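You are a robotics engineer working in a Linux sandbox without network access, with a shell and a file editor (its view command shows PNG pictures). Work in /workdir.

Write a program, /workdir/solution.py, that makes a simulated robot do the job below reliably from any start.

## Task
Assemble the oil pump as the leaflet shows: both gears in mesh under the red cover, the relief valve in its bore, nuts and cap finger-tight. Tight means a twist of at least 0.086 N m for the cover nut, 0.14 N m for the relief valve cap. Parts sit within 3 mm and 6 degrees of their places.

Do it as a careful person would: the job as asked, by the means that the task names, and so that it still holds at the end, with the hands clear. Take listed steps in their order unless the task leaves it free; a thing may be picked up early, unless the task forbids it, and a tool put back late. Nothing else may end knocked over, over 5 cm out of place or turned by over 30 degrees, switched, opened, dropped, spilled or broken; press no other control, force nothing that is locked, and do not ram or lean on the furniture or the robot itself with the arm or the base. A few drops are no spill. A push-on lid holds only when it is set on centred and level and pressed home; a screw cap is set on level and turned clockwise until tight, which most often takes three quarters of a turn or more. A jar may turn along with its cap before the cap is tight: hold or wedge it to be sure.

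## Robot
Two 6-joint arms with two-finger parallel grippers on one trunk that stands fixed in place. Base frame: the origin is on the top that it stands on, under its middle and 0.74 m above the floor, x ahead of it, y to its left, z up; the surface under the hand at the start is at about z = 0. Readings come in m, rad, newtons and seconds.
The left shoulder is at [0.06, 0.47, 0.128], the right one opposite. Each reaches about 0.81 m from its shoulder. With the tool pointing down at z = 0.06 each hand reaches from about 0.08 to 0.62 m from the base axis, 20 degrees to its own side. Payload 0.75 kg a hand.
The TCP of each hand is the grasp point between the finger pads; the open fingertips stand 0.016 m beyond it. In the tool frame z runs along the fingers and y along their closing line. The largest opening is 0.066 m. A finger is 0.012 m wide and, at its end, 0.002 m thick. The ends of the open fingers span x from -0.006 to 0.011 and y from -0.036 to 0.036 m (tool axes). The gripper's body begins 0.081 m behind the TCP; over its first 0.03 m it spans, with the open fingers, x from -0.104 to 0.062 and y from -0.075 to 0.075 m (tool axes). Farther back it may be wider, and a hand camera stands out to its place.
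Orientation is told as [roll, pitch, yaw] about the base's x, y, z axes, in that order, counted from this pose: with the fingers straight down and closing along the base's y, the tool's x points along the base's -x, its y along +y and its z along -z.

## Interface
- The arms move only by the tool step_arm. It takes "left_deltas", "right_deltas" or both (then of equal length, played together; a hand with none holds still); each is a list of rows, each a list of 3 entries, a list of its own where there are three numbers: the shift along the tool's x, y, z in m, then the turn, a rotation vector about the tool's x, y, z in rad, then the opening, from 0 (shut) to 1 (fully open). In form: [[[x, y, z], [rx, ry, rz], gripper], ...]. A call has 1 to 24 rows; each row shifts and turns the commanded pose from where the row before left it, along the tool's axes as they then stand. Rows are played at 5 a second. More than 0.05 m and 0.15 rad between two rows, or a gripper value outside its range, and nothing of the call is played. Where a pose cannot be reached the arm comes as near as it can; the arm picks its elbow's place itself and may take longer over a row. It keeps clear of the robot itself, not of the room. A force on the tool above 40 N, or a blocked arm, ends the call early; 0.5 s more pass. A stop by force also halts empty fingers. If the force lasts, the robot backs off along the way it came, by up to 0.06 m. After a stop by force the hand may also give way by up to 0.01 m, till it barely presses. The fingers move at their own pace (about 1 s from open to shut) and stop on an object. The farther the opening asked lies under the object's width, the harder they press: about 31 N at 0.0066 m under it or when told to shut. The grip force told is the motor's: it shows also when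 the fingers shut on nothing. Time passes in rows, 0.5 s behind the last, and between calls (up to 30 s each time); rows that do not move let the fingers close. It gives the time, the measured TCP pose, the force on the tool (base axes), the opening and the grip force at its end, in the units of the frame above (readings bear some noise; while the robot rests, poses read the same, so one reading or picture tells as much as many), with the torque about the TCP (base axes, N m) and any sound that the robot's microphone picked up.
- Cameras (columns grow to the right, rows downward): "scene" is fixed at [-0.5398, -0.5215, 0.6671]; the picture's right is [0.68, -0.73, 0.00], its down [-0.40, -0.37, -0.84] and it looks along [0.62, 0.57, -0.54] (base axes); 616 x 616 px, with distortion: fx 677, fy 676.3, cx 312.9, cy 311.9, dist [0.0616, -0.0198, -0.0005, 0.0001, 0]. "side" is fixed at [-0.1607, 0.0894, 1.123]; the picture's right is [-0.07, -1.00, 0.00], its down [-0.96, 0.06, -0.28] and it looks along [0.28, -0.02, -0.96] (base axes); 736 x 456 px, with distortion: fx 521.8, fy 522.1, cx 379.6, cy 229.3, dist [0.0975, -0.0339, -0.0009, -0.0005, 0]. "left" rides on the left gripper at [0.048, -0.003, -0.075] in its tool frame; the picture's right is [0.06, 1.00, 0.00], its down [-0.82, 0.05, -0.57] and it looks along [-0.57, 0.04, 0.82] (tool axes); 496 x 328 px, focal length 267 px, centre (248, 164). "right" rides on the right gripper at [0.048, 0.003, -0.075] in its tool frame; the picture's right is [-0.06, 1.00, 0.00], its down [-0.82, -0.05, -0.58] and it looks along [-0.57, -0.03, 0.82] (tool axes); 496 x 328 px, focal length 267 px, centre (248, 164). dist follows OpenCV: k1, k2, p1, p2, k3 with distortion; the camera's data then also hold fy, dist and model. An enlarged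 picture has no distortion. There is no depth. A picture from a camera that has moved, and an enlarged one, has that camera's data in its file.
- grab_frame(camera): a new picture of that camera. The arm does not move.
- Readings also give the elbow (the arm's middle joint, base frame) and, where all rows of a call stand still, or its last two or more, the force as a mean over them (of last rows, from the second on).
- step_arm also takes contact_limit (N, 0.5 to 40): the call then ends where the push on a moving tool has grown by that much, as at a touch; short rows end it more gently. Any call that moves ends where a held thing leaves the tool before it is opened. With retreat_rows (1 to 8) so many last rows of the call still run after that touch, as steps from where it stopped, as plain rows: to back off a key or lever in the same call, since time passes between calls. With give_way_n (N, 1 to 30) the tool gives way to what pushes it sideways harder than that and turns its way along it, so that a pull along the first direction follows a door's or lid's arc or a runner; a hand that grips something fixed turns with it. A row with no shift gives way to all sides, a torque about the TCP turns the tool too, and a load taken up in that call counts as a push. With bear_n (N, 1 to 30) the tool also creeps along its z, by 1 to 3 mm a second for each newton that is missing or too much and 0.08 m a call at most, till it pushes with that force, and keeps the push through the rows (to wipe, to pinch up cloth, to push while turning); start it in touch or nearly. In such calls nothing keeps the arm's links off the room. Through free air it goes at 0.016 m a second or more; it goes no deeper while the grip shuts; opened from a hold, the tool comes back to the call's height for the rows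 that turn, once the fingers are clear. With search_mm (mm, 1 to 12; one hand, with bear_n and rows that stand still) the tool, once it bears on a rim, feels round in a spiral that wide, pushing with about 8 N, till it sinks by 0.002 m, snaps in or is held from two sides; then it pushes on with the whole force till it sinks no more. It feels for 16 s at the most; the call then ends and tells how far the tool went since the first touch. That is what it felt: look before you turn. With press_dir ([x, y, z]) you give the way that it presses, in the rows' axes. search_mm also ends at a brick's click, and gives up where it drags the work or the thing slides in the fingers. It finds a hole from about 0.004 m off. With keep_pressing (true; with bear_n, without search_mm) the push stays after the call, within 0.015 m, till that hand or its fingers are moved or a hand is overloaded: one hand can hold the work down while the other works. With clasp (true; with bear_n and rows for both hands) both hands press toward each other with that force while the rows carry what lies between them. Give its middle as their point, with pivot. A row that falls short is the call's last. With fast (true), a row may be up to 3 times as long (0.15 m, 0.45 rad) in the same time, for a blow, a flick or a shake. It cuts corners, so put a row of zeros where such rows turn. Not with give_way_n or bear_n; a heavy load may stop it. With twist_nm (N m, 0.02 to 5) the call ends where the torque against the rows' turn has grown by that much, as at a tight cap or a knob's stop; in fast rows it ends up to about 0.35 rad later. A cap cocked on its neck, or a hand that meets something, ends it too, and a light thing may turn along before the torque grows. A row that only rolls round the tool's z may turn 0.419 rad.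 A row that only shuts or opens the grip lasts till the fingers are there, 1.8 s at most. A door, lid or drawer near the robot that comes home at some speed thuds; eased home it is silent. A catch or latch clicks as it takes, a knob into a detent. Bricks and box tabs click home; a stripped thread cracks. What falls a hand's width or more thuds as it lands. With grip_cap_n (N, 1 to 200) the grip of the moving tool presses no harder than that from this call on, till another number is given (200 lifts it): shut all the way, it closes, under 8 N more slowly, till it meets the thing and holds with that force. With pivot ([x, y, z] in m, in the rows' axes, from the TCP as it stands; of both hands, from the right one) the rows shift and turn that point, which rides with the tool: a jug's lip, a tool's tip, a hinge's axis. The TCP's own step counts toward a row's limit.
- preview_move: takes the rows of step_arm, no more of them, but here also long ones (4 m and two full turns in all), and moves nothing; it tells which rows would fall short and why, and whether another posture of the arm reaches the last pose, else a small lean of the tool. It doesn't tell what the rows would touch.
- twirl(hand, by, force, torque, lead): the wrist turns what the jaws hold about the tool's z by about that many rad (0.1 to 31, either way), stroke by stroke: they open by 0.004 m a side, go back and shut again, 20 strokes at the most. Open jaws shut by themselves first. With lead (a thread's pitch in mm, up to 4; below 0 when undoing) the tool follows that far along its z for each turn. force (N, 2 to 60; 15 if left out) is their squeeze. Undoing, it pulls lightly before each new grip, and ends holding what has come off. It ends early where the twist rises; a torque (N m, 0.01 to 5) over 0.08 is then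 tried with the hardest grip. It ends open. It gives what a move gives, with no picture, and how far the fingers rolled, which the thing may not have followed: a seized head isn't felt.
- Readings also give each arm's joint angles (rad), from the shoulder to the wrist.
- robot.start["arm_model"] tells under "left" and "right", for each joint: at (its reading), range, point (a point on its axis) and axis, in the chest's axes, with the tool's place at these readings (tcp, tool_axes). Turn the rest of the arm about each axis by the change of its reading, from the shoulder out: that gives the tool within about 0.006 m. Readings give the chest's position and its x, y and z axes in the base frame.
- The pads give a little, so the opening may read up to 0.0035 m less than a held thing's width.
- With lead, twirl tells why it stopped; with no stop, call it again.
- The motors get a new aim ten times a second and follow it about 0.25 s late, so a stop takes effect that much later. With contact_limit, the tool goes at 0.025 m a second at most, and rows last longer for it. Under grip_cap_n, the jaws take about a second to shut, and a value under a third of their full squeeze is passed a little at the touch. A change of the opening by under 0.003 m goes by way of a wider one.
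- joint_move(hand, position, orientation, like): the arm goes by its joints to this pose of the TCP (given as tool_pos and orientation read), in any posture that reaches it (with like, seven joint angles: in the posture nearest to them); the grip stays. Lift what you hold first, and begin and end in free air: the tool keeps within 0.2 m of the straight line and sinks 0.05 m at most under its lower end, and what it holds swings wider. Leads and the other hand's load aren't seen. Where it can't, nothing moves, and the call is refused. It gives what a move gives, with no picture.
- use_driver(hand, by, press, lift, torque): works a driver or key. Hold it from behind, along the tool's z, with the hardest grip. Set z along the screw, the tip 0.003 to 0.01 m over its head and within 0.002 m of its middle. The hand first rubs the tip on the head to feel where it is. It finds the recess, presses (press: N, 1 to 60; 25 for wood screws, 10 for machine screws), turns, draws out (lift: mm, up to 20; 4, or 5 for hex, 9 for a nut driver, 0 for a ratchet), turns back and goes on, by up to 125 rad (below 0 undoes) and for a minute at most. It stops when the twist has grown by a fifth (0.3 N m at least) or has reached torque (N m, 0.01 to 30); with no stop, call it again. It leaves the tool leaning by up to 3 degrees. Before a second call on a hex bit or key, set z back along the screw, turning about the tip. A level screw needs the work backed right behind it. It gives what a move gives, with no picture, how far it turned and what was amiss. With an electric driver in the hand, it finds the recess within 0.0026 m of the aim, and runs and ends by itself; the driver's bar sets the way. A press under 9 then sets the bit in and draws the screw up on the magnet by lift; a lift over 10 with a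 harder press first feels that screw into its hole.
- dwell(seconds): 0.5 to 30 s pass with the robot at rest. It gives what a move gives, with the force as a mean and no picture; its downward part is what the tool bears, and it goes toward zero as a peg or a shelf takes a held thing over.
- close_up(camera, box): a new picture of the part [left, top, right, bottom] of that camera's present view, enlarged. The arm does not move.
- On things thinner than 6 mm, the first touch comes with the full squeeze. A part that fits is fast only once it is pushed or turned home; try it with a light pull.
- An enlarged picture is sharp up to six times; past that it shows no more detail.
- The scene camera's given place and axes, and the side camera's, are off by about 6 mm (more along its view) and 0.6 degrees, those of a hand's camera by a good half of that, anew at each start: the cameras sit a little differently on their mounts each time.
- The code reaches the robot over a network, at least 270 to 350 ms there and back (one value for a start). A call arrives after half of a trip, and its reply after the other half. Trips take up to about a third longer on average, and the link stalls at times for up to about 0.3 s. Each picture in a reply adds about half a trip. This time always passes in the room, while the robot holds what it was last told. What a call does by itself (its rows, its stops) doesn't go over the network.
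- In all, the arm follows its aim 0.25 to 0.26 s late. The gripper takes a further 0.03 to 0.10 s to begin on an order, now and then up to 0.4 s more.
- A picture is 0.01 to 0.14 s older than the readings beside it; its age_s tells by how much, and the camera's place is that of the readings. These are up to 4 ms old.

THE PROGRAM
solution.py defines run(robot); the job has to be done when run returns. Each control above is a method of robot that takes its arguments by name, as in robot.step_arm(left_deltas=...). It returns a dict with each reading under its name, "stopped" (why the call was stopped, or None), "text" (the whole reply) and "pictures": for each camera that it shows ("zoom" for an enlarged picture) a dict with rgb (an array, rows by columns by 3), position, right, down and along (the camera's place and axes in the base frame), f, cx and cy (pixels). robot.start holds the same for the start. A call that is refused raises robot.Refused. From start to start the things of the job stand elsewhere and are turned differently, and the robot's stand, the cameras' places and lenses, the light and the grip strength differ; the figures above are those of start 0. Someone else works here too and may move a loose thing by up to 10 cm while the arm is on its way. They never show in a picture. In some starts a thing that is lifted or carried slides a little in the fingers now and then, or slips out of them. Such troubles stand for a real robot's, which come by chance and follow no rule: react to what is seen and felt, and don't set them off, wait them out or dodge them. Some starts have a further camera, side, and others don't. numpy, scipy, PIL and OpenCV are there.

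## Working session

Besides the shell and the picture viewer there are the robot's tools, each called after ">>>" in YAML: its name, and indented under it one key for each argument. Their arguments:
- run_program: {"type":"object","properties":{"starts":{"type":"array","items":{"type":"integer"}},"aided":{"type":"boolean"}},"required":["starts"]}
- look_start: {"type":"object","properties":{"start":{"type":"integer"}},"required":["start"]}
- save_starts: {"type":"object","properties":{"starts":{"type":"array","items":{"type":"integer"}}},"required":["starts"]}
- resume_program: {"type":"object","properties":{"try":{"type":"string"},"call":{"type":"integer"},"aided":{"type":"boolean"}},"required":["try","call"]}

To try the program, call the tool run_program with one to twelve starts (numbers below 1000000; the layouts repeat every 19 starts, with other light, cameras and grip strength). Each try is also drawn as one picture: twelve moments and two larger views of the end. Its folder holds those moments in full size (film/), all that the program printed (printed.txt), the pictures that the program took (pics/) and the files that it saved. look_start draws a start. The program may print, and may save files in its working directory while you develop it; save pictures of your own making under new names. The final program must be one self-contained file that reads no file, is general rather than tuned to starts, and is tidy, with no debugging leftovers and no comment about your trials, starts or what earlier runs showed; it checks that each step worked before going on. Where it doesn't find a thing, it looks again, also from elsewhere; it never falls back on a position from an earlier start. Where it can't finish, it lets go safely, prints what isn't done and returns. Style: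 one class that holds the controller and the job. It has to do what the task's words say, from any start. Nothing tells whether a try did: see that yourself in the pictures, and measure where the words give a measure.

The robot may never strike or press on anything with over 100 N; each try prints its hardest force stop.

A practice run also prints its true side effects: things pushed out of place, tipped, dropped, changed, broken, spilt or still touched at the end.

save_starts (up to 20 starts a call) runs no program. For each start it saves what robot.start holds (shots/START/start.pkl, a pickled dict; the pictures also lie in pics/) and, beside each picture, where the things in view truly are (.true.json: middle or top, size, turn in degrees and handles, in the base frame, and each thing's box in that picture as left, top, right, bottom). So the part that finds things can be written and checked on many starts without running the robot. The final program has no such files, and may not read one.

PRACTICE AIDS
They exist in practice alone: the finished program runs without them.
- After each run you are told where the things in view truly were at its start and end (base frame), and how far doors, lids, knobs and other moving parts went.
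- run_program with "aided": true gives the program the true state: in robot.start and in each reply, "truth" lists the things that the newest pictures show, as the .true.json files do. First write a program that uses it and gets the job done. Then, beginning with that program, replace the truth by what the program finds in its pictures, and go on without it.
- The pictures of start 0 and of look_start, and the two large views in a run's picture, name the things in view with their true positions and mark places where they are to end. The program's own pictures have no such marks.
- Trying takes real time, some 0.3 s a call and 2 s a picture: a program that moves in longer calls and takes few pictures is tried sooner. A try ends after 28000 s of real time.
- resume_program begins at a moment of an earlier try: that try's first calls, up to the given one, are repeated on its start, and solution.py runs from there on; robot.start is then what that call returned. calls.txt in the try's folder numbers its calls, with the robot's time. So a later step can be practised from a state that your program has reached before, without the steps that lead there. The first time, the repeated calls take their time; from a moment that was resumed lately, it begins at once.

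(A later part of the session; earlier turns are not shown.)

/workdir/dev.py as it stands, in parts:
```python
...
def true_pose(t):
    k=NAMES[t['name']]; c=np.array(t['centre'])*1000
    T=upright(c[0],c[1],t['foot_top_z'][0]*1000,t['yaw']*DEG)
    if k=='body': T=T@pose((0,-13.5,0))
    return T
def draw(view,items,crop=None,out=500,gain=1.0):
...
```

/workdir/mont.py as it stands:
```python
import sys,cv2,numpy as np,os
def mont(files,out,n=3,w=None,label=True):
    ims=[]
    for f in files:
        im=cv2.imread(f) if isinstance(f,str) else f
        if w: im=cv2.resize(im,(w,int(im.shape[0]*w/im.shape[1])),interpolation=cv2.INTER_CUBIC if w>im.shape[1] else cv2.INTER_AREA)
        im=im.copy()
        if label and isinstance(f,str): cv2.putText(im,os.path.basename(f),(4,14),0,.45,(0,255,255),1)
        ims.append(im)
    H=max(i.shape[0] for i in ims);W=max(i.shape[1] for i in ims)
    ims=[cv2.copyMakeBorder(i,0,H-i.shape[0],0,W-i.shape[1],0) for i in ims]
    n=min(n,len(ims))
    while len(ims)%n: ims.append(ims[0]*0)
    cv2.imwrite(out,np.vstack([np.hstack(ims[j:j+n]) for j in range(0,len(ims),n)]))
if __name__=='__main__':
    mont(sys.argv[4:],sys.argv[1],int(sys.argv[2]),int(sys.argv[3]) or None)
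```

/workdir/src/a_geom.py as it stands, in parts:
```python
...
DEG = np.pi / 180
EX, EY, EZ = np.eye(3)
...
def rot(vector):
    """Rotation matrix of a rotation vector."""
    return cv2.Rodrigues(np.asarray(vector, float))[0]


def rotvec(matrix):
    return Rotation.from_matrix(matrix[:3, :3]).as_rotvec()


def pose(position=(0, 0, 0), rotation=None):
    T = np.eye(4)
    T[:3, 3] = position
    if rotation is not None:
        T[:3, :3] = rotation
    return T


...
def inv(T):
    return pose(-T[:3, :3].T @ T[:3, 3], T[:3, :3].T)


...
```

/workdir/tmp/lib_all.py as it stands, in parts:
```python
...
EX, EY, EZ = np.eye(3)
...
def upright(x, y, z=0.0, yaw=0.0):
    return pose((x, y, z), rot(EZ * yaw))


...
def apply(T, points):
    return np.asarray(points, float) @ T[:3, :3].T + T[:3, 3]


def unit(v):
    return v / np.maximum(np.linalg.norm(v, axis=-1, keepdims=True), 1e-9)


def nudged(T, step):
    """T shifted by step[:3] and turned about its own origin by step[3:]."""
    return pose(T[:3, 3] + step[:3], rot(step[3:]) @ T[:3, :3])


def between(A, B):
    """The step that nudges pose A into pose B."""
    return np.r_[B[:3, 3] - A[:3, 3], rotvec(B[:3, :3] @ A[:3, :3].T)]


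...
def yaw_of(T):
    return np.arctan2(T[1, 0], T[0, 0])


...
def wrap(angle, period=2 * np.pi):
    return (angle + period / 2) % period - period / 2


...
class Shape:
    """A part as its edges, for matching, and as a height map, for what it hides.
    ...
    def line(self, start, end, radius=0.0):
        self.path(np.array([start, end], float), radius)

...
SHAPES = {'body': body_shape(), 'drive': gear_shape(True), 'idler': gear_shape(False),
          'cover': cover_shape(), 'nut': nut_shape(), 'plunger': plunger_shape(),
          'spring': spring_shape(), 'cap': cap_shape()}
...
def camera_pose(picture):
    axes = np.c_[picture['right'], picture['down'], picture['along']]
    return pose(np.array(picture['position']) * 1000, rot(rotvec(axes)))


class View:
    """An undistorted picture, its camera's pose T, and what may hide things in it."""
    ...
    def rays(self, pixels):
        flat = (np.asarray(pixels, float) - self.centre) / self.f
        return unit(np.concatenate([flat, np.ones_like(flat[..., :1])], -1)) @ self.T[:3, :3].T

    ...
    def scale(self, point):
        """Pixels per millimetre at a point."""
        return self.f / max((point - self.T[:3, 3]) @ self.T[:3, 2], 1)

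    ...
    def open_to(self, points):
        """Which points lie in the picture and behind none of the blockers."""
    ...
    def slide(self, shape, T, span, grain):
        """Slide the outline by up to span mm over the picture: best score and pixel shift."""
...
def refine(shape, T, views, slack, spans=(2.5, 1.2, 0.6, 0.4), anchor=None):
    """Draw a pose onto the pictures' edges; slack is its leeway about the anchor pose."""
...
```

View /workdir/start0/pics/000_scene.png

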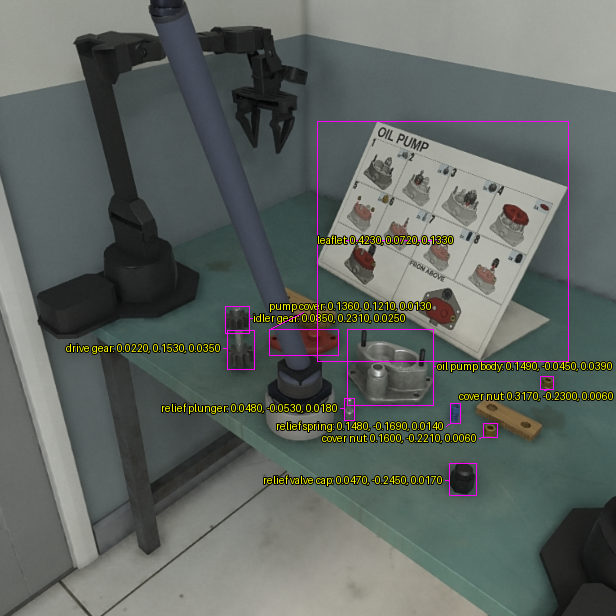

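View /workdir/start0/pics/000_side.png

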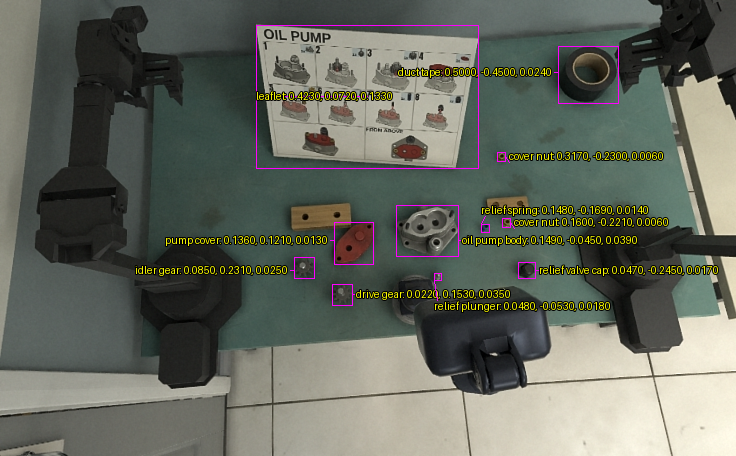

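```bash
cd /workdir; cat t4.py; cat t2.py; python3 - <<'E'
import pickle,json
import numpy as np
for s in range(19):
    T={}
    import glob
    for f in glob.glob(f'shots/{s}/pics/*.true.json'):
        d=json.load(open(f))
        d=d if isinstance(d,list) else d.get('things',d)
        for t in d:
            T[(t['name'],tuple(t['centre']))]=t
    o=[]
    for (n,c),t in sorted(T.items()):
        if n in('duct tape',): continue
        o.append(f"{n.split()[0 if 'gear' in n else -1][:5]}({c[0]*1000:.0f},{c[1]*1000:.0f}"+(f",{t['yaw']:.0f}" if n in('leaflet','oil pump body') else '')+')')
    print(s,' '.join(o))
E
```

```text
from dev import *
R0=np.diag([-1.,1,-1])
def rpose(r,h): return pose(np.array(r[h+'_tool_pos'])*1000, Rotation.from_euler('xyz',r[h+'_orientation']).as_matrix()@R0)
J=[0,1,3,4,5,6]
class Chain:
    def __init__(s,m,chest):
        s.at=np.array(m['at'])[J]; s.p=(np.array(m['point'])[J]+chest)*1000; s.a=unit(np.array(m['axis'])[J])
        s.T=pose((np.array(m['tcp'])+chest)*1000,rot(rotvec(np.array(m['tool_axes']).T)))
    def fk(s,q,full=False):
        T=np.eye(4); P=[];A=[]
        for p,a,d in zip(s.p,s.a,q-s.at):
            P.append(apply(T,p));A.append(T[:3,:3]@a)
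            R=rot(a*d); T=T@pose(p-R@p,R)
        return (T@s.T,np.array(P),np.array(A)) if full else T@s.T
    def grav(s,q):
        T,P,A=s.fk(q,True)
        pts=[(P[1]+P[2])/2,P[2],P[3],P[4],(P[5]*2+T[:3,3])/3]; ms=[.4,.4,.4,.3,.7]; first=[1,1,2,3,5]
        return np.array([sum(m*np.cross(p-P[j],-EZ*9.81e-3)@A[j] for p,m,f in zip(pts,ms,first) if f>=j) for j in range(6)])
fits=pickle.load(open('tmp/fits_hand.pkl','rb'))
K=np.array([1,1,1,57.3,57.3,57.3])
if __name__=='__main__':
 for f in sorted(set(x[0] for x in fits)):
  am,log=pickle.load(open(f,'rb'))
  for h in('right','left'):
    ch=Chain(am[h],np.array([0,0,.128]))
    E=[(log[i],k,C,T) for g,i,k,C,T,sh in fits if g==f and log[i]['h']==h]
    Q=[np.array(e['r'][h+'_joint angles'])[J] for e,*_ in E]
    d=np.array([between(ch.fk(q),rpose(e['r'],h)) for q,(e,*_) in zip(Q,E)])*K
    Ms=[inv(rpose(e['r'],h))@C for e,k,C,T in E]; dm=np.array([between(Ms[0],M) for M in Ms]); M=nudged(Ms[0],dm.mean(0))
    print('==',f,h,'fk-read',d.mean(0),d.std(0),'\n mount',M[:3,3],(dm*K).std(0))
    Q=[least_squares(lambda q:between(ch.fk(q)@M,C)*[1,1,1,500,500,500],q).x for q,(e,k,C,T) in zip(Q,E)]
    objs=sorted(set((k,tuple(e['t']['centre'])) for e,k,_,_ in E)); G=[ch.grav(q) for q in Q]
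    def res(x,raw=False,gs=1):
        out=[]
        for q,g,(e,k,C,T) in zip(Q,G,E):
            o=objs.index((k,tuple(e['t']['centre']))); a=x[18+3*o:21+3*o]
            W=nudged(true_pose(e['t']),np.r_[a[:2],0,0,0,a[2]])
            r=between(W,ch.fk(q+x[:6]+x[12:18]*g)@nudged(M,x[6:12])@inv(C)@T)*K
            if k in('plunger','spring'): r[5]=0
            out.append(r if raw else r/([.5,.5,.5,.2,.2,.2] if k=='body' else [1,1,1,1,1,1]))
        if raw: return np.array(out)
        return np.r_[np.ravel(out),x[:6]/.04,x[6:9]/3,x[9:12]/.007,x[12:18]/.02/gs,(x[18:].reshape(-1,3)/[.4,.4,.006]).ravel()]
    for gs in(1e-3,1):
        x=least_squares(res,np.zeros(18+3*len(objs)),kwargs=dict(gs=gs),loss='soft_l1',x_scale='jac').x; r=res(x,True); b=np.array([k=='body' for _,k,_,_ in E])
        print(' off',x[:6]*57.3,'mount',x[6:12]*K,'grav',x[12:18]*57.3,'\n   rms body',r[b].std(0) if b.any() else '','others',np.sqrt((r[~b]**2).mean(0)))
    for k in SHAPES:
        b=np.array([kk==k for _,kk,_,_ in E])
        if b.any() and k!='body': print('     ',k,r[b].mean(0),r[b].std(0))
from dev import *
def swing(view,T,shift):
    c=T[:3,3]; a=view.rays(view.project(c)); b=view.rays(view.project(c)+shift)
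    w=np.cross(a,b); R=rot(unit(w)*np.arcsin(np.linalg.norm(w))); e=view.T[:3,3]
    return pose(e+R@(c-e),R@T[:3,:3])
ims=[];out=[]
for f in sorted(glob.glob('runs/*/hand.pkl')):
  am,log=pickle.load(open(f,'rb'))
  for i,e in enumerate(log):
    t=e['t']
    if t is None: continue
    k=NAMES[t['name']]; s=SHAPES[k]; C=camera_pose(e['pics'][1]); vs=[View(p,C) for p in e['pics']]; T=true_pose(t)
    best=[]
    for dz in(-16,-8,0,8,16):
      for yw in(-.08,-.04,0,.04,.08):
        T1=nudged(T,np.r_[0,0,dz,0,0,yw]); sc,sh=vs[0].slide(s,T1,25,0.9 if k in('body','cover') else .5); best.append((sc,swing(vs[0],T1,sh)))
    best.sort(key=lambda b:-b[0])
    m=max((refine(s,b[1],vs,[10,10,10,.1,.1,.1],(3,2,1.2,.6,.4,.3)) for b in best[:2]),key=lambda m:m.share)
    Ctrue=T@inv(m.T)@C
    if i%6==0: print(e['h'],k,round(best[0][0],2),round(m.share,2),m.count,between(C,Ctrue)*[1,1,1,57,57,57])
    ims.append(draw(vs[1],[(s,m.T)],12,480)); out.append((f,i,k,C,m.T,m.share))
mont(ims[::9][:16],'tmp/a.jpg',4); pickle.dump(out,open('tmp/fits_hand.pkl','wb'))
0 nut(160,-221) nut(317,-230) drive(22,153) idler(85,231) leafl(423,72,-98) body(149,-45,102) cover(136,121) plung(48,-53) sprin(148,-169) cap(47,-245)
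1 nut(231,-192) nut(270,-44) drive(123,179) idler(328,267) leafl(416,-2,-96) body(45,-300,-169) cover(147,14) plung(233,-40) sprin(171,-253) cap(111,-117)
2 nut(50,-102) nut(67,-255) drive(118,-195) idler(182,279) leafl(440,-85,-92) body(203,-11,114) cover(92,167) plung(318,-403) sprin(215,-137) cap(274,-123)
3 nut(119,-362) nut(390,-204) drive(85,-16) idler(236,399) leafl(447,59,-80) body(94,-198,147) cover(129,204) plung(272,-32) sprin(143,-85) cap(235,25)
4 nut(6,-136) nut(214,-11) drive(159,113) idler(297,398) leafl(435,82,-108) body(152,-289,-172) cover(53,256) plung(112,61) sprin(302,-248) cap(130,-73)
5 nut(68,-330) nut(225,-75) drive(188,178) idler(3,226) leafl(436,95,-89) body(181,42,-132) cover(101,254) plung(118,-206) sprin(33,-115) cap(126,-101)
6 nut(21,-313) nut(109,-210) drive(87,53) idler(219,64) body(133,-113,90) cover(97,268) plung(212,-437) sprin(105,-251) cap(231,-26)
7 nut(142,-159) nut(183,-17) drive(103,-30) idler(249,239) leafl(432,9,-93) body(124,108,-84) cover(46,316) plung(320,-282) sprin(297,83) cap(233,-88)
8 nut(198,348) nut(247,90) drive(31,-327) idler(161,-123) body(133,-13,-176) cover(203,-274) plung(25,-104) sprin(104,257) cap(114,121)
9 nut(217,-24) nut(228,-92) drive(250,159) idler(140,105) body(52,-165,16) cover(139,334) plung(163,-270) sprin(26,-307) cap(158,-51)
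10 nut(52,-96) nut(157,-234) drive(111,313) idler(313,318) leafl(382,-86,-89) body(172,52,-84) cover(79,215) plung(28,-277) sprin(207,-72) cap(109,-349)
11 nut(96,-200) nut(172,-228) drive(279,298) idler(203,23) leafl(444,-47,-104) body(203,-97,-161) cover(40,247) plung(107,82) sprin(174,-326) cap(16,-151)
12 nut(-3,-216) nut(99,-126) drive(279,379) idler(101,198) leafl(455,107,-91) body(193,5,12) cover(101,289) plung(258,131) sprin(41,-94) cap(275,-154)
13 nut(4,-285) nut(265,-236) drive(74,-65) idler(267,253) leafl(431,-50,-94) body(224,-100,79) cover(32,268) plung(105,-329) sprin(214,-339) cap(111,-194)
14 nut(21,-124) nut(170,-350) drive(149,16) idler(252,35) body(144,-109,-71) cover(13,268) plung(249,-228) sprin(47,-320) cap(153,-276)
15 nut(40,-93) nut(108,-8) drive(102,312) idler(273,376) leafl(445,30,-87) body(139,136,-126) cover(14,300) plung(172,-53) sprin(-5,-179) cap(66,-267)
16 nut(115,102) nut(174,275) drive(28,-130) idler(220,-378) body(147,-63,174) cover(217,-200) plung(289,49) sprin(19,75) cap(168,148)
17 nut(201,-408) nut(234,-239) drive(98,160) idler(157,283) body(121,-161,156) cover(48,210) plung(202,-18) sprin(81,51) cap(213,-305)
18 nut(89,-251) nut(241,-292) drive(107,-17) idler(221,411) leafl(416,158,-90) body(236,107,83) cover(49,327) plung(135,-100) sprin(-1,-163) cap(116,-341)
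```

```bash
cd /workdir; cat t6.py; python3 - <<'E'
from dev import *
am,log=pickle.load(open('runs/005_start0/hand.pkl','rb'))
np.set_printoptions(precision=4)
for h in am:
    print(h,{k:np.array(v).tolist() for k,v in am[h].items()})
s=pickle.load(open('shots/0/start.pkl','rb')); print(s.keys())
E=[e for e in log if e['t'] is None]
print(len(E),[ (e['h'],e['r'][e['h']+'_finger_gap'],len(e['pics'])) for e in E])
mont([E[0]['pics'][0]['rgb'][:,:,::-1],E[2]['pics'][0]['rgb'][:,:,::-1],E[3]['pics'][0]['rgb'][:,:,::-1],E[3]['pics'][1]['rgb'][:,:,::-1]],'tmp/a.jpg',2,496)
E
```

```text
from t4 import *
for f in sorted(set(x[0] for x in fits)):
  am,log=pickle.load(open(f,'rb'))
  for h in('right','left'):
    ch=Chain(am[h],np.array([0,0,.128])); rows=[];prev=None
    for e in log:
        if e['h']!=h or e['t'] is None: continue
        q=np.array(e['r'][h+'_joint angles'])[J]
        qc=least_squares(lambda q:between(ch.fk(q),e['cmd'])*[1,1,1,500,500,500],q).x
        if prev is not None and prev[0] is e['t']: rows.append((qc-q,q-prev[1],ch.grav(q)))
        prev=e['t'],q
    E,D,G=map(np.array,zip(*rows)); print(f,h,len(E))
    for j in range(6):
        ok=abs(D[:,j])>.02; A=np.c_[np.sign(D[ok,j]),G[ok,j] if j in(1,2,3,4) else np.ones(ok.sum())]
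        x=np.linalg.lstsq(A,E[ok,j]*1000,rcond=None)[0]; print('  j',j,ok.sum(),'fric,grav (mrad)',x,'res %.1f'%(E[ok,j]*1000-A@x).std(),'G %.2f..%.2f'%(G[:,j].min(),G[:,j].max()))
left {'at': [-0.00244, -0.0672, 0.0, 1.72945, 0.00122, 1.49069, -0.00436], 'range': [[-3.05433, 3.05433], [-1.81514, 1.22173], [0.0, 0.0], [0.03491, 3.10669], [-3.05433, 3.05433], [-1.8326, 2.19911], [-3.05433, 3.05433]], 'point': [[0.06, 0.47, -0.048], [0.06, 0.47, 0.0], [0.06, 0.47, 0.0], [0.0993, 0.4701, 0.3034], [0.2985, 0.4706, 0.2851], [0.398, 0.4708, 0.2759], [0.3968, 0.4707, 0.1712]], 'axis': [[0.0, 0.0, -1.0], [-0.0024, 1.0, 0.0], [0.0, 0.0, 0.0], [-0.0024, 1.0, 0.0], [-0.9958, -0.0024, 0.0914], [-0.0025, 1.0, -0.0012], [0.0114, 0.0012, 0.9999]], 'slides': [False, False, False, False, False, False, False], 'tcp': [0.3958, 0.4706, 0.0762], 'tool_axes': [[-0.9999, 0.0012, 0.0106], [0.0011, 1.0, -0.0012], [-0.0106, -0.0012, -0.9999]]}
right {'at': [0.29479, -0.31922, 0.0, 1.59436, 0.00175, 1.87553, 0.29217], 'range': [[-3.05433, 3.05433], [-1.81514, 1.22173], [0.0, 0.0], [0.03491, 3.10669], [-3.05433, 3.05433], [-1.8326, 2.19911], [-3.05433, 3.05433]], 'point': [[0.06, -0.47, -0.048], [0.06, -0.47, 0.0], [0.06, -0.47, 0.0], [0.024, -0.4809, 0.3036], [0.2071, -0.4254, 0.3618], [0.2986, -0.3976, 0.391], [0.2976, -0.3977, 0.2862]], 'axis': [[0.0, 0.0, 1.0], [-0.2905, 0.9569, 0.0], [0.0, 0.0, 0.0], [-0.2905, 0.9569, 0.0], [0.9154, 0.2778, 0.2914], [-0.2909, 0.9567, 0.0017], [-0.0091, -0.001, -1.0]], 'slides': [False, False, False, False, False, False, False], 'tcp': [0.2968, -0.3978, 0.1913], 'tool_axes': [[-1.0, -0.0023, 0.0084], [-0.0023, 1.0, -0.001], [-0.0083, -0.001, -1.0]]}
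dict_keys(['stopped', 'text', 'time_s', 'left_tool_pos', 'left_orientation', 'left_ft_force', 'left_torque', 'left_finger_gap', 'left_grasp_force', 'left_joint angles', 'left_elbow', 'right_tool_pos', 'right_orientation', 'right_ft_force', 'right_torque', 'right_finger_gap', 'right_grasp_force', 'right_joint angles', 'right_elbow', 'chest position', 'chest axes', 'pictures', 'arm_model'])
10 [('right', 0.0659, 2), ('right', 0.046, 2), ('right', 0.026, 2), ('right', 0.013, 2), ('right', 0.0, 2), ('left', 0.0659, 2), ('left', 0.046, 2), ('left', 0.026, 2), ('left', 0.013, 2), ('left', 0.0, 2)]
```

View /workdir/tmp/a.jpg

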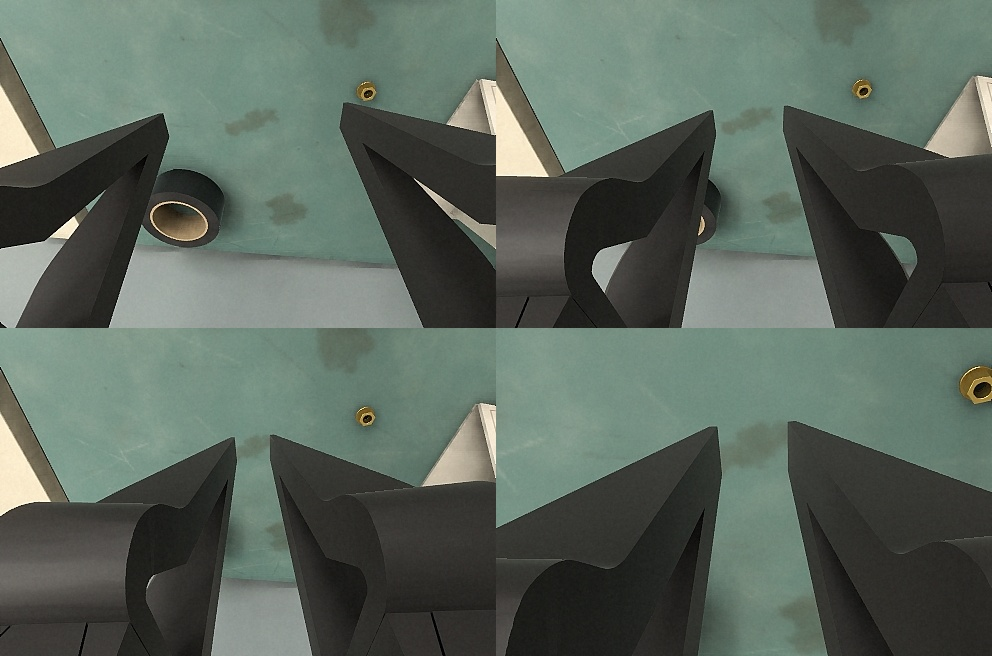

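```bash
cd /workdir; cat > exp3.py <<'E'
import re,time
R0=np.diag([-1.,1,-1])
def run(robot):
    h='right'; r=robot.start
    C=pose(np.array(r[h+'_tool_pos'])*1000+[0,0,0],R0)
    def prev(Ts):
        rows=[];A=C
        for T in Ts:
            D=inv(A)@T; A=T; rows.append([list(D[:3,3]/1000),list(rotvec(D)),0.4])
        return robot.preview_move(right_deltas=rows)
    t0=time.time()
    first=True
    for z in(20,80):
      for yaw in range(-90,271,30):
        R=rot(EZ*yaw*DEG)@R0
        Ts=[pose((100,-250,150),rot(EZ*90*DEG)@R0),pose((0,-190,150),rot(EZ*(45+yaw/2)*DEG)@R0),pose((0,-190,z),R)]+[pose((0,-160+5*i,z),R) for i in range(21)]
        p=prev(Ts)
        if first: print(p.keys(),p['text'][:1500]); first=False
        print(z,yaw,p['text'][:130])
    print(time.time()-t0,t0)
E
cat src/a_geom.py exp3.py > solution.py
```

```text
(no output)
```

>>> run_program:
  starts: [0]
  aided: true

```text
start 0: the program ran to its end; ended at 9 s after 26 calls; force stops 0; side effects: none; picture: runs/008_start0/film.png
truly, at the start (base frame, m): oil pump body middle [0.149, -0.045, 0.039], turned 102.0 degrees; drive gear middle [0.022, 0.153, 0.035], turned -53.0 degrees; idler gear middle [0.085, 0.231, 0.025], turned 46.0 degrees; pump cover middle [0.136, 0.121, 0.013], turned -46.0 degrees; relief plunger middle [0.048, -0.053, 0.018], turned 72.0 degrees; relief spring middle [0.148, -0.169, 0.014], turned 110.0 degrees; cover nut middle [0.16, -0.221, 0.006], turned 169.0 degrees; cover nut middle [0.317, -0.23, 0.006], turned -13.0 degrees; relief valve cap middle [0.047, -0.245, 0.017], turned 1.0 degrees; duct tape middle [0.5, -0.45, 0.024], turned -78.0 degrees; leaflet middle [0.423, 0.072, 0.133], turned -98.0 degrees
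truly, at the end (base frame, m): oil pump body middle [0.149, -0.045, 0.039], turned 102.0 degrees; drive gear middle [0.022, 0.153, 0.035], turned -53.0 degrees; idler gear middle [0.085, 0.231, 0.025], turned 46.0 degrees; pump cover middle [0.136, 0.121, 0.013], turned -46.0 degrees; relief plunger middle [0.048, -0.053, 0.018], turned 72.0 degrees; relief spring middle [0.148, -0.169, 0.014], turned 110.0 degrees; cover nut middle [0.16, -0.221, 0.006], turned 169.0 degrees; cover nut middle [0.317, -0.23, 0.006], turned -13.0 degrees; relief valve cap middle [0.047, -0.245, 0.017], turned 1.0 degrees; duct tape middle [0.5, -0.45, 0.024], turned -78.0 degrees; leaflet middle [0.423, 0.072, 0.133], turned -98.0 degrees
nd would fall short: row 16, 17, 18, 19, 20, 21, 22, 23, 24 (row 16: the arm would meet the robot's body; short by 0.006 m
20 180 right hand would fall short: row 16, 17, 18, 19, 20, 21, 22, 23, 24 (row 16: the arm would meet the robot's body; short by 0.006 m
20 210 right hand would fall short: row 16, 17, 18, 19, 20, 21, 22, 23, 24 (row 16: the arm would meet the robot's body; short by 0.006 m
20 240 right hand would fall short: row 21, 22, 23, 24 (row 21: the arm would meet the robot's body; short by 0.004 m and 0.0 rad; no cle
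20 270 right hand would fall short: row 21, 22, 23, 24 (row 21: the arm would meet the robot's body; short by 0.007 m and 0.0 rad; no cle
80 -90 right hand would fall short: row 3, 4, 5, 6, 7, 8, 9, 10, 11, 12, 13, 14, 15, 16, 17, 18, 19, 20, 21, 22, 23, 24 (row 3: joint 6 a
80 -60 right hand would fall short: row 22, 23, 24 (row 22: the arm would meet the robot's body; short by 0.006 m and 0.0 rad; no clear p
80 -30 right hand would fall short: row 22, 23, 24 (row 22: the arm would meet the robot's body; short by 0.007 m and 0.0 rad; no clear p
80 0 right hand would fall short: row 19, 20, 21, 22, 23, 24 (row 19: the arm would meet the robot's body; short by 0.008 m and 0.0 rad
80 30 right hand would fall short: row 19, 20, 21, 22, 23, 24 (row 19: the arm would meet the robot's body; short by 0.008 m and 0.0 rad
80 60 right hand would fall short: row 23, 24 (row 23: the arm would meet the robot's body; short by 0.004 m and 0.0 rad; no clear postu
80 90 right hand would fall short: row 12, 13, 14, 15, 16, 17, 18, 19, 20, 21, 22, 23, 24 (row 12: the arm would meet the robot's body; 
80 120 right hand would fall short: row 12, 13, 14, 15, 16, 17, 18, 19, 20, 21, 22, 23, 24 (row 12: the arm would meet the robot's body; 
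80 150 right hand would fall short: row 22, 23, 24 (row 22: the arm would meet the robot's body; short by 0.005 m and 0.0 rad; no clear p
80 180 right hand would fall short: row 18, 19, 20, 21, 22, 23, 24 (row 18: the arm would meet the robot's body; short by 0.004 m and 0.0
80 210 right hand would fall short: row 19, 20, 21, 22, 23, 24 (row 19: the arm would meet the robot's body; short by 0.006 m and 0.0 rad
80 240 right hand would fall short: row 24 (row 24: the arm would meet the robot's body; short by 0.003 m and 0.0 rad; no clear posture r
80 270 right hand would fall short: row 23, 24 (row 23: the arm would meet the robot's body; short by 0.004 m and 0.0 rad; no clear postu
17.85254669189453 1798025814.098462
```

```bash
cd /workdir; head -c 900 runs/008_start0/printed.txt; echo; sed -E 's/right hand would fall short.*\(row/ /' runs/008_start0/printed.txt | cut -c1-70 | sed -n 2,26p
```

```text
dict_keys(['stopped', 'text', 'right hand would fall short', 'truth', 'pictures']) right hand would fall short: row 3, 4, 5, 6, 7, 8, 9, 10, 11, 12, 13, 14, 15, 16, 17, 18, 19, 20, 21, 22, 23, 24 (row 3: joint 6 at its end (1 is at the shoulder); short by 0.023 m and 0.279 rad; no clear posture reaches the last pose from here; it does with the tool turned by [0.262, 0.0, 0.0] rad about the base axes)
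20 -90 right hand would fall short: row 3, 4, 5, 6, 7, 8, 9, 10, 11, 12, 13, 14, 15, 16, 17, 18, 19, 20, 21, 22, 23, 24 (row 3: joint 6 a
20 -60 right hand would fall short: row 21, 22, 23, 24 (row 21: the arm would meet the robot's body; short by 0.005 m and 0.0 rad; no cle
20 -30 right hand would fall short: row 16, 17, 18, 19, 20, 21, 22, 23, 24 (row 16: the arm would meet the robot's body; short by 0.006 m
20 0 right hand would fall short: row 16, 17, 18, 19, 20, 21, 22, 23, 24 (row 16: 
20 -90   3: joint 6 a
20 -60   21: the arm would meet the robot's body; short by 0.005 m and
20 -30   16: the arm would meet the robot's body; short by 0.006 m
20 0   16: the arm would meet the robot's body; short by 0.006 m
20 30   16: the arm would meet the robot's body; short by 0.006 m
20 60   21: the arm would meet the robot's body; short by 0.006 m and 
20 90   10: the arm would meet the robot'
20 120   14: the arm would meet the robot's body; short by
20 150   16: the arm would meet the robot's body; short by 0.006 m
20 180   16: the arm would meet the robot's body; short by 0.006 m
20 210   16: the arm would meet the robot's body; short by 0.006 m
20 240   21: the arm would meet the robot's body; short by 0.004 m and
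20 270   21: the arm would meet the robot's body; short by 0.007 m and
80 -90   3: joint 6 a
80 -60   22: the arm would meet the robot's body; short by 0.006 m and
80 -30   22: the arm would meet the robot's body; short by 0.007 m and
80 0   19: the arm would meet the robot's body; short by 0.008 m and 0
80 30   19: the arm would meet the robot's body; short by 0.008 m and 
80 60   23: the arm would meet the robot's body; short by 0.004 m and 
80 90   12: the arm would meet the robot's body; 
80 120   12: the arm would meet the robot's body; 
80 150   22: the arm would meet the robot's body; short by 0.005 m and
80 180   18: the arm would meet the robot's body; short by 0.004 m and
80 210   19: the arm would meet the robot's body; short by 0.006 m and
80 240   24: the arm would meet the robot's body; short by 0.003 m and
```

```bash
cd /workdir; cat > src/d_arm.py <<'E'
# ------------------------------------------------------- models of the robot

class Solid:
    """A convex body, given by its corners."""

    def __init__(self, corners):
        self.planes = np.unique(ConvexHull(corners).equations.round(5), axis=0)

    def outside(self, points):
        """How far points lie outside each of its faces."""
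        return points @ self.planes[:, :3].T + self.planes[:, 3]

    def hides(self, points, eye):
        start, end = self.outside(points), self.outside(eye)
        cut = start / (start - end + 1e-9)
        enter = np.where(start > end, cut, 0).max(1, initial=0)
        return enter < np.where(start < end, cut, 1).min(1, initial=1)


def corners_of(*boxes):
    return np.array([corner for box in boxes for corner in itertools.product(*box)], float)


FULL_GAP, TIP_Z = 66.0, 15.4
DOWN = np.diag([-1.0, 1.0, -1.0])
FINGER = [Solid(corners_of(((-2.2, 9.2), (-0.2, 2.2), (16,)), ((-16.5, 18), (3, 17), (-24,)),
                           ((-35, 26), (7, 36), (-81,)))),
          Solid(corners_of(((0, 33), (7, 42), (-81, -48))))]
PALM = [Solid(corners_of(box)) for box in (
    ((-35, 38), (-75, 75), (-135, -81)), ((-104, -30), (-26, 26), (-150, -81)),
    ((35, 62), (-22, 22), (-115, -68)), ((-40, 40), (-40, 40), (-230, -135)))]


def finger_poses(gap):
    return [pose(EY * side * gap / 2, np.diag([1, side, 1])) for side in (1, -1)]


def fingers_shape(gap):
    """The edges of both fingers that the hand's camera sees, in the tool's frame."""
    s = Shape('black', 1, 2 * np.pi, 0.6)
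    for T in finger_poses(gap):
        for edge in (((8.6, 0, TIP_Z), (-1.44, 0, TIP_Z)), ((-1.44, 0, TIP_Z), (-15.3, 3.6, -24)),
                     ((8.6, 1.2, TIP_Z), (17.3, 16, -24)), ((1.7, 2.0, -1.6), (10.3, 5.8, -43.9))):
            s.line(*apply(T, edge))
    return s


def turn_between(axis, a, b):
    """The angle about an axis that takes direction a nearest to direction b."""
    return np.arctan2(np.linalg.det([axis, a, b]), a @ b - (a @ axis) * (b @ axis))


class Camera:
    """A fixed camera; errors is the estimated step from its given pose to its true one."""

    def __init__(self, name, start):
        self.name = name
        self.picture = start['pictures'][name]
        self.mount = camera_pose(self.picture)
        self.doubt = np.array([7, 7, 7, 0.01, 0.01, 0.01])
        self.errors = np.zeros(6)
        self.q = None

    def eye(self, q):
        return nudged(self.mount, self.errors)

    def slopes(self, q, point):
        """The step of a pose seen at this point per unit of each error."""
        lever = np.cross(np.eye(3), point - self.eye(q)[:3, 3]).T
        return np.block([[np.eye(3), lever], [np.zeros((3, 3)), np.eye(3)]])


class Arm(Camera):
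    """An arm with its camera: errors of the mount, of the joints' zeros, and their sag."""
    JOINTS = [0, 1, 3, 4, 5, 6]
    # A joint rests off its command by its droop and friction, which grow with its torque.
    DROOP = np.array([0, 3.2, 0.95, 0, 0, 0]) * 1e-3
    FRICTION = np.array([2.5, 3, 8.5, 3, 4.5, 5]) * 1e-3
    LOAD_FRICTION = np.array([0, 2.3, 0, 0, 0, 0]) * 1e-3
    LEAST_STEP = np.array([0.35, 1.4, 0.5, 0.7, 0.7, 2.0]) * 1e-3

    def __init__(self, name, start):
        super().__init__(name, start)
        model, chest = start['arm_model'][name], np.array(start['chest position']) * 1000
        self.zero, self.limits, points, axes = (np.array(model[key], float)[self.JOINTS]
                                                for key in ('at', 'range', 'point', 'axis'))
        self.points, self.axes = points * 1000 + chest.round(), unit(axes)
        self.base = self.points[1] * (1, 1, 0)
        self.home = pose(np.array(model['tcp']) * 1000 + chest.round(),
                         rot(rotvec(np.array(model['tool_axes']).T)))
        self.doubt = np.r_[[3] * 3, [0.007] * 3, 0.015, 0.02, 0.02, 0.05, 0.04, 0.04,
                           1e-6, 0.002, 0.003, 0.012, 0.008, 1e-6]
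        self.errors = np.zeros(18)
        self.read(start)
        self.mount = inv(self.chain(self.q)[0]) @ self.mount
        self.command = self.q.copy()
        self.opening = FULL_GAP
        self.way = np.ones(6)                  # the way that each joint last moved
        self.trim = {1: np.zeros(6), -1: np.zeros(6)}  # learnt part of the lead, for each way
        self.held = None
        self.hold = None                       # pose of the held part in the tool's frame

    def read(self, reply):
        """Take in a reply; its joint angles and tool pose together give finer angles."""
        q = np.array(reply[self.name + '_joint angles'])[self.JOINTS]
        turned = Rotation.from_euler('xyz', reply[self.name + '_orientation']).as_matrix()
        told = pose(np.array(reply[self.name + '_tool_pos']) * 1000, turned @ DOWN)
        T, points, axes = self.chain(q)
        weights = 1 / np.array([0.12] * 3 + [7e-4] * 3)
        slopes = np.c_[np.cross(axes, T[:3, 3] - points), axes] * weights
        self.q = q + np.linalg.solve(slopes @ slopes.T + np.eye(6) / 6e-4 ** 2,
                                     slopes @ (between(T, told) * weights))
        self.gap = reply[self.name + '_finger_gap'] * 1000
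        self.torque = np.array(reply[self.name + '_torque'])

    def chain(self, q):
        """The tool's pose and the joints' points and axes for these angles."""
        R, shift = np.eye(3), np.zeros(3)
        points, axes = np.empty((2, 6, 3))
        for j, angle in enumerate(q - self.zero):
            points[j], axes[j] = R @ self.points[j] + shift, R @ self.axes[j]
            R = R @ rot(self.axes[j] * angle)
            shift = points[j] - R @ self.points[j]
        return pose(shift, R) @ self.home, points, axes

    def gravity(self, q):
        """The torque of the links' weight on each joint, in N m."""
        T, p, axes = self.chain(q)
        moments = np.array([0 * p[0], 0.2 * p[1] + 0.6 * p[2], 0.4 * p[3], 0.3 * p[4],
                            0.47 * p[5] + 0.23 * T[:3, 3], 0 * p[5]])
        carried = np.array([2.2, 2.2, 1.4, 1.0, 0.7, 0])
        levers = np.cumsum(moments[::-1], 0)[::-1] - carried[:, None] * p
        return 9.81e-3 * (levers[:, 0] * axes[:, 1] - levers[:, 1] * axes[:, 0])

    def slant(self, q):
        """How far the true joint angles lie from the read ones."""
        return self.errors[6:12] + self.errors[12:] * self.gravity(q)

    def tool(self, q=None):
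        q = self.q if q is None else q
        return self.chain(q + self.slant(q))[0]

    def lens(self):
        return nudged(self.mount, self.errors[:6])

    def eye(self, q):
        return self.tool(q) @ self.lens()

    def slopes(self, q, point):
        T, points, axes = self.chain(q + self.slant(q))
        R = T[:3, :3]
        lever = np.cross(R.T, point - apply(T, self.lens()[:3, 3])).T
        joints = np.c_[np.cross(axes, point - points), axes].T
        return np.c_[np.block([[R, lever], [0 * R, R]]), joints, joints * self.gravity(q)]

    def solve(self, T):
        """The joint readings at which the tool truly stands at T, or None."""
        p, a, turns = self.points, self.axes, np.zeros(6)
        wrist = apply(T @ inv(self.home), p[4]) - p[1]
        upper, fore = p[2] - p[1], p[4] - p[2]
        bend = (wrist @ wrist - upper @ upper - fore @ fore) / 2 / np.sqrt((upper @ upper) * (fore @ fore))
        if abs(bend) > 0.85:
            return None
        turns[0] = turn_between(a[0], p[4] - p[1], wrist)
        bent = turn_between(a[2], upper, fore)
        turns[2] = np.sign(bent) * np.arccos(bend) - bent
        R = rot(a[0] * turns[0])
        turns[1] = turn_between(a[1], upper + rot(a[2] * turns[2]) @ fore, R.T @ wrist)
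        R = R @ rot(a[1] * turns[1]) @ rot(a[2] * turns[2])
        rest = R.T @ T[:3, :3] @ self.home[:3, :3].T
        turns[3] = turn_between(a[3], a[5], rest @ a[5])
        rest = rot(-a[3] * turns[3]) @ rest
        turns[4] = turn_between(a[4], a[5], rest @ a[5])
        turns[5] = turn_between(a[5], a[4], rot(-a[4] * turns[4]) @ rest @ a[4])
        q = self.zero + turns
        reached, points, axes = self.chain(q)
        slopes = np.c_[np.cross(axes, reached[:3, 3] - points), axes].T
        q += np.linalg.lstsq(slopes, between(reached, T), rcond=None)[0]
        q = wrap(q - self.slant(q - self.errors[6:12]))
        inside = (q > self.limits[:, 0] + 0.04) & (q < self.limits[:, 1] - 0.04)
        return q if inside.all() and q[4] > 0.25 and abs(q[3]) < 1.7 else None

    def lead(self, q):
        """How far the command has to lie beyond q for the joints to come to rest there."""
        torque = self.gravity(q)
        return (self.way * (self.FRICTION + self.LOAD_FRICTION * np.abs(torque)) - self.DROOP * torque
                + np.where(self.way > 0, self.trim[1], self.trim[-1]))

    def solids(self, T, gap):
        """The gripper at tool pose T, as solids with their poses."""
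        fingers = [(solid, T @ side) for solid in FINGER for side in finger_poses(gap)]
        return fingers + [(solid, T) for solid in PALM]


class Calibration:
    """Estimates the errors of all arms and cameras from what they have seen.

    A landmark is a part that stands upright on the table, at an unknown x, y and yaw.
    """

    def __init__(self, cameras):
        self.cameras = cameras
        self.landmarks = []
        self.sightings = []
        self.finger_sightings = []

    def add_landmark(self, T):
        self.landmarks.append(np.r_[T[:2, 3], yaw_of(T)])
        return len(self.landmarks) - 1

    def landmark(self, index):
        x, y, yaw = self.landmarks[index]
        return upright(x, y, 0, yaw)

    @staticmethod
    def weights(match, eye, size):
        """Whitening matrix for a match, allowing for flaws of the model and of the arm."""
        ray = np.r_[match.T[:3, 3] - eye[:3, 3], 0, 0, 0] * 0.12 / size
        spread = np.linalg.inv(match.information + np.diag([1e-4] * 3 + [0.1] * 3))
        spread = 2 * spread + np.outer(ray, ray) + np.diag([0.3 ** 2] * 3 + [(0.002 + 0.08 / size) ** 2] * 3)
        return np.linalg.inv(np.linalg.cholesky(spread))

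    def add(self, camera, eye, match, size, landmark):
        self.sightings.append((camera, camera.q, inv(eye) @ match.T, self.weights(match, eye, size), landmark))

    def add_fingers(self, arm, match):
        self.finger_sightings.append((arm, inv(arm.lens()) @ match.T, self.weights(match, arm.lens(), 40)))

    def solve(self, rounds=2):
        ends = np.cumsum([len(camera.errors) for camera in self.cameras])
        columns = {c: np.arange(end - len(c.errors), end) for c, end in zip(self.cameras, ends)}
        loose = np.zeros(3 * len(self.landmarks))
        prior = np.r_[np.concatenate([c.doubt for c in self.cameras]) ** -2, loose + 1e-4]
        for _ in range(rounds):
            terms = []
            for arm, seen, weights in self.finger_sightings:
                slopes = np.eye(6)
                slopes[:3, 3:] = np.cross(np.eye(3), -arm.lens()[:3, 3]).T
                terms.append((columns[arm][:6], slopes, between(arm.lens() @ seen, np.eye(4)), weights))
            for camera, q, seen, weights, index in self.sightings:
                T = camera.eye(q) @ seen
                slopes = np.c_[camera.slopes(q, T[:3, 3]), -np.eye(6)[:, [0, 1, 5]]]
                which = np.r_[columns[camera], ends[-1] + 3 * index + np.arange(3)]
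                terms.append((which, slopes, between(T, self.landmark(index)), weights))
            normal = np.diag(prior)
            pull = -prior * np.concatenate([c.errors for c in self.cameras] + [loose])
            for which, slopes, misfit, weights in terms:
                slopes, misfit = weights @ slopes, weights @ misfit
                trust = 1 / np.sqrt(1 + misfit @ misfit / 12)
                normal[np.ix_(which, which)] += trust * slopes.T @ slopes
                pull[which] += trust * slopes.T @ misfit
            step = np.linalg.solve(normal, pull)
            for camera in self.cameras:
                camera.errors += step[columns[camera]]
            for landmark, change in zip(self.landmarks, step[ends[-1]:].reshape(-1, 3)):
                landmark += change


E
cat > t7.py <<'E'
from dev import *
K=np.array([1,1,1,57.3,57.3,57.3]); ims=[]
fits=pickle.load(open('tmp/fits_hand.pkl','rb'))
for s in(0,2):
    st=pickle.load(open(f'shots/{s}/start.pkl','rb')); f=f'runs/005_start{s}/hand.pkl'; am,log=pickle.load(open(f,'rb'))
    arms={h:Arm(h,st) for h in('left','right')}; cal=Calibration(list(arms.values()))
    for h,a in arms.items():
        print(h,a.mount[:3,3],rotvec(a.mount)*57.3)
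        t0=time.time(); T=upright(200,a.base[1]*.3,50,1)@pose(rotation=DOWN); q=a.solve(T); print(time.time()-t0,q,between(a.tool(q),T)*K)
        for e in log:
            if e['t'] is None and e['h']==h:
                a.read(e['r']); sh=fingers_shape(a.gap); bl=[(FINGER[1],T) for T in finger_poses(a.gap)]
                v=View(e['pics'][0],a.lens(),bl)
                sc,shift=v.slide(sh,np.eye(4),8,.4)
                T=pose(v.T[:3,:2]@shift/v.scale(np.zeros(3)))
                m=refine(sh,T,[v],[4,4,4,.01,.01,.01],(3,2,1,.6,.4,.3))
                print('  ',round(a.gap),round(sc,2),round(m.share,2),m.count,between(a.lens(),inv(m.T)@a.lens())*K)
                if a.gap>60: mm=m
                if h=='right' and s==0 and (a.gap>60 or 10<a.gap<20):
                    ims.append(draw(v,[(sh,m.T)],None,600,1.5))
                    v=View(e['pics'][0],inv(m.T)@a.lens(),a.solids(np.eye(4),a.gap)[:4]); px=np.mgrid[0:496:4,0:328:4].reshape(2,-1).T
                    ok=v.open_to(v.T[:3,3]+v.rays(px)*200); im=v.rgb[:,:,::-1].copy()
                    for u,w in px[~ok]: im[w,u]=(0,0,255)
                    ims.append(cv2.resize(im,ims[-1].shape[1::-1]))
        a.fm=mm
    L={}
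    for g,i,k,C,T,share in fits:
        if g!=f: continue
        e=log[i]; a=arms[e['h']]; a.read(e['r']); eye=a.eye(a.q)
        m=refine(SHAPES[k],eye@inv(C)@T,[View(p,eye) for p in e['pics']],[10,10,10,.1,.1,.1],(.6,.4,.3))
        key=(k,tuple(e['t']['centre']))
        if key not in L: L[key]=cal.add_landmark(m.T),true_pose(e['t'])
        cal.add(a,eye,m,SHAPES[k].reach,L[key][0])
    fs=[]
    for a in arms.values(): cal.add_fingers(a,a.fm)
    fs,cal.finger_sightings=cal.finger_sightings,[]
    for it in range(2):
        t0=time.time(); cal.solve(6); print('solve',time.time()-t0,len(cal.sightings))
        for a in arms.values(): print(a.name,a.errors[:6]*K,a.errors[6:]*57.3)
        cal.finger_sightings=fs
    for key,(i,T) in L.items(): print(key[0],between(T,cal.landmark(i))*K)
mont(ims,'tmp/a.jpg',2,600)
E
python3 t7.py
```

```text
left [ 47.48  -3.17 -74.33] [-28.11 -26.45  83.64]
0.0005354881286621094 [1.17 0.16 1.99 0.   0.99 2.17] [-0. -0.  0.  0.  0.  0.]
   66 0.44 0.98 462 [ 2.33 -1.17 -4.98  0.34  0.33  0.23]
   46 0.53 0.98 462 [ 2.36 -1.35 -4.77  0.27  0.24  0.15]
   26 0.56 0.98 462 [ 2.09 -1.3  -4.07  0.33  0.18  0.09]
   13 0.57 0.97 462 [ 1.72 -1.13 -3.85  0.43  0.29  0.17]
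   0 0.41 0.69 438 [-1.78 -0.4   4.01  0.33  0.62  0.18]
right [ 48.14   2.4  -73.88] [-26.9  -28.57  90.26]
0.000545501708984375 [1.17 0.16 1.99 0.   0.99 0.17] [ 0.  0. -0.  0. -0. -0.]
   66 0.55 0.99 462 [-0.52 -1.39 -2.29  0.03  0.24  0.06]
   46 0.57 0.97 462 [-0.45 -1.35 -2.51  0.06  0.23  0.08]
   26 0.57 0.98 462 [-0.59 -1.37 -2.55  0.03  0.28  0.09]
   13 0.54 0.98 462 [-0.93 -1.45 -2.24  0.04  0.39  0.01]
   0 0.33 0.66 432 [-6.27 -1.99 10.62  0.08  0.66 -0.07]
solve 0.22451353073120117 68
left [ 2.41 -1.66 -4.33  0.26  0.07  0.04] [-0.15 -0.14 -0.64  2.95 -1.22 -0.63  0.    0.    0.06  0.09  0.2   0.  ]
right [-0.87 -1.53 -1.85  0.04  0.21 -0.05] [ 0.97  0.37 -0.03 -4.8   0.88 -2.29  0.   -0.01  0.02  0.09 -0.12  0.  ]
solve 0.22783732414245605 68
left [ 2.44 -1.51 -4.57  0.27  0.07  0.14] [-0.16 -0.08 -0.62  2.94 -1.24 -0.57  0.   -0.    0.06  0.03  0.16  0.  ]
right [-0.76 -1.44 -2.04  0.05  0.18  0.02] [ 0.95  0.4  -0.05 -4.81  0.88 -2.36  0.   -0.01  0.03  0.05 -0.16  0.  ]
body [-2.02 -4.97  0.    0.    0.   -0.52]
plunger [-0.7  -2.92  0.    0.    0.    2.43]
spring [-1.04 -3.16  0.    0.    0.    0.8 ]
nut [-1.77 -3.88  0.    0.    0.   -0.72]
nut [-2.06 -5.91  0.    0.    0.   -0.48]
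cap [-1.83 -2.25  0.    0.    0.   -0.49]
drive [ 1.61 -3.36  0.    0.    0.   -0.77]
idler [ 3.25 -4.11  0.    0.    0.    0.08]
cover [ 2.06 -4.8   0.    0.    0.   -0.39]
left [ 47.62  -2.6  -74.42] [-28.13 -26.47  83.65]
0.0005030632019042969 [1.17 0.16 1.99 0.   0.99 2.17] [ 0. -0.  0. -0. -0.  0.]
   66 0.46 0.98 462 [ 2.14 -1.71 -3.6   0.11  0.37  0.02]
   46 0.53 0.98 462 [ 2.02 -1.69 -3.59  0.14  0.41 -0.01]
   26 0.57 0.99 462 [ 1.89 -1.69 -3.57  0.18  0.44 -0.06]
   13 0.56 0.98 462 [ 1.43 -1.62 -3.05  0.21  0.54 -0.05]
   0 0.43 0.75 440 [-1.44 -0.58  3.45  0.16  0.88  0.22]
right [ 47.56   2.78 -74.39] [-26.94 -28.56  90.28]
0.0004975795745849609 [1.17 0.16 1.99 0.   0.99 0.17] [ 0.  0.  0.  0. -0. -0.]
   66 0.45 0.98 462 [ 1.86  3.61 -0.62 -0.03  0.35 -0.04]
   46 0.47 0.97 462 [ 1.76  3.73 -0.72 -0.03  0.41  0.06]
   26 0.44 0.97 462 [ 1.62  3.74 -0.82 -0.11  0.47  0.17]
   13 0.45 0.97 462 [ 1.27  3.66 -0.68 -0.14  0.61  0.19]
   0 0.44 0.74 416 [-3.68  2.78 10.92 -0.21  0.83  0.47]
solve 0.1617717742919922 48
left [ 2.21 -1.71 -2.84  0.14  0.18  0.06] [ 0.   -0.53  0.3  -0.33  1.77 -1.3   0.    0.03 -0.02 -0.04 -0.43  0.  ]
right [ 2.41  3.58  0.71 -0.1   0.01 -0.07] [-0.01  0.55  0.1  -1.09  0.98 -0.71  0.   -0.05 -0.18  0.22 -0.38  0.  ]
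solve 0.16314435005187988 48
left [ 2.23 -1.71 -3.23  0.14  0.17  0.04] [ 0.   -0.45  0.33 -0.33  1.72 -1.35  0.    0.03 -0.03 -0.14 -0.49  0.  ]
right [ 2.18  3.56 -0.33 -0.1   0.1  -0.06] [-0.01  0.48  0.33 -1.1   0.73 -0.82  0.   -0.04 -0.17  0.02 -0.52  0.  ]
drive [ 0.53 -2.63  0.    0.    0.   -0.57]
plunger [-1.54 -2.27  0.    0.    0.    2.98]
spring [ 1.1  -2.97  0.    0.    0.   -6.22]
nut [ 1.51 -2.54  0.    0.    0.   -0.03]
nut [ 0.73 -2.62  0.    0.    0.   -0.03]
cap [ 1.   -3.15  0.    0.    0.    0.54]
body [-6.91  1.12  0.    0.    0.    0.68]
idler [-6.06  1.23  0.    0.    0.   -0.05]
cover [-4.72  2.56  0.    0.    0.    0.74]
```

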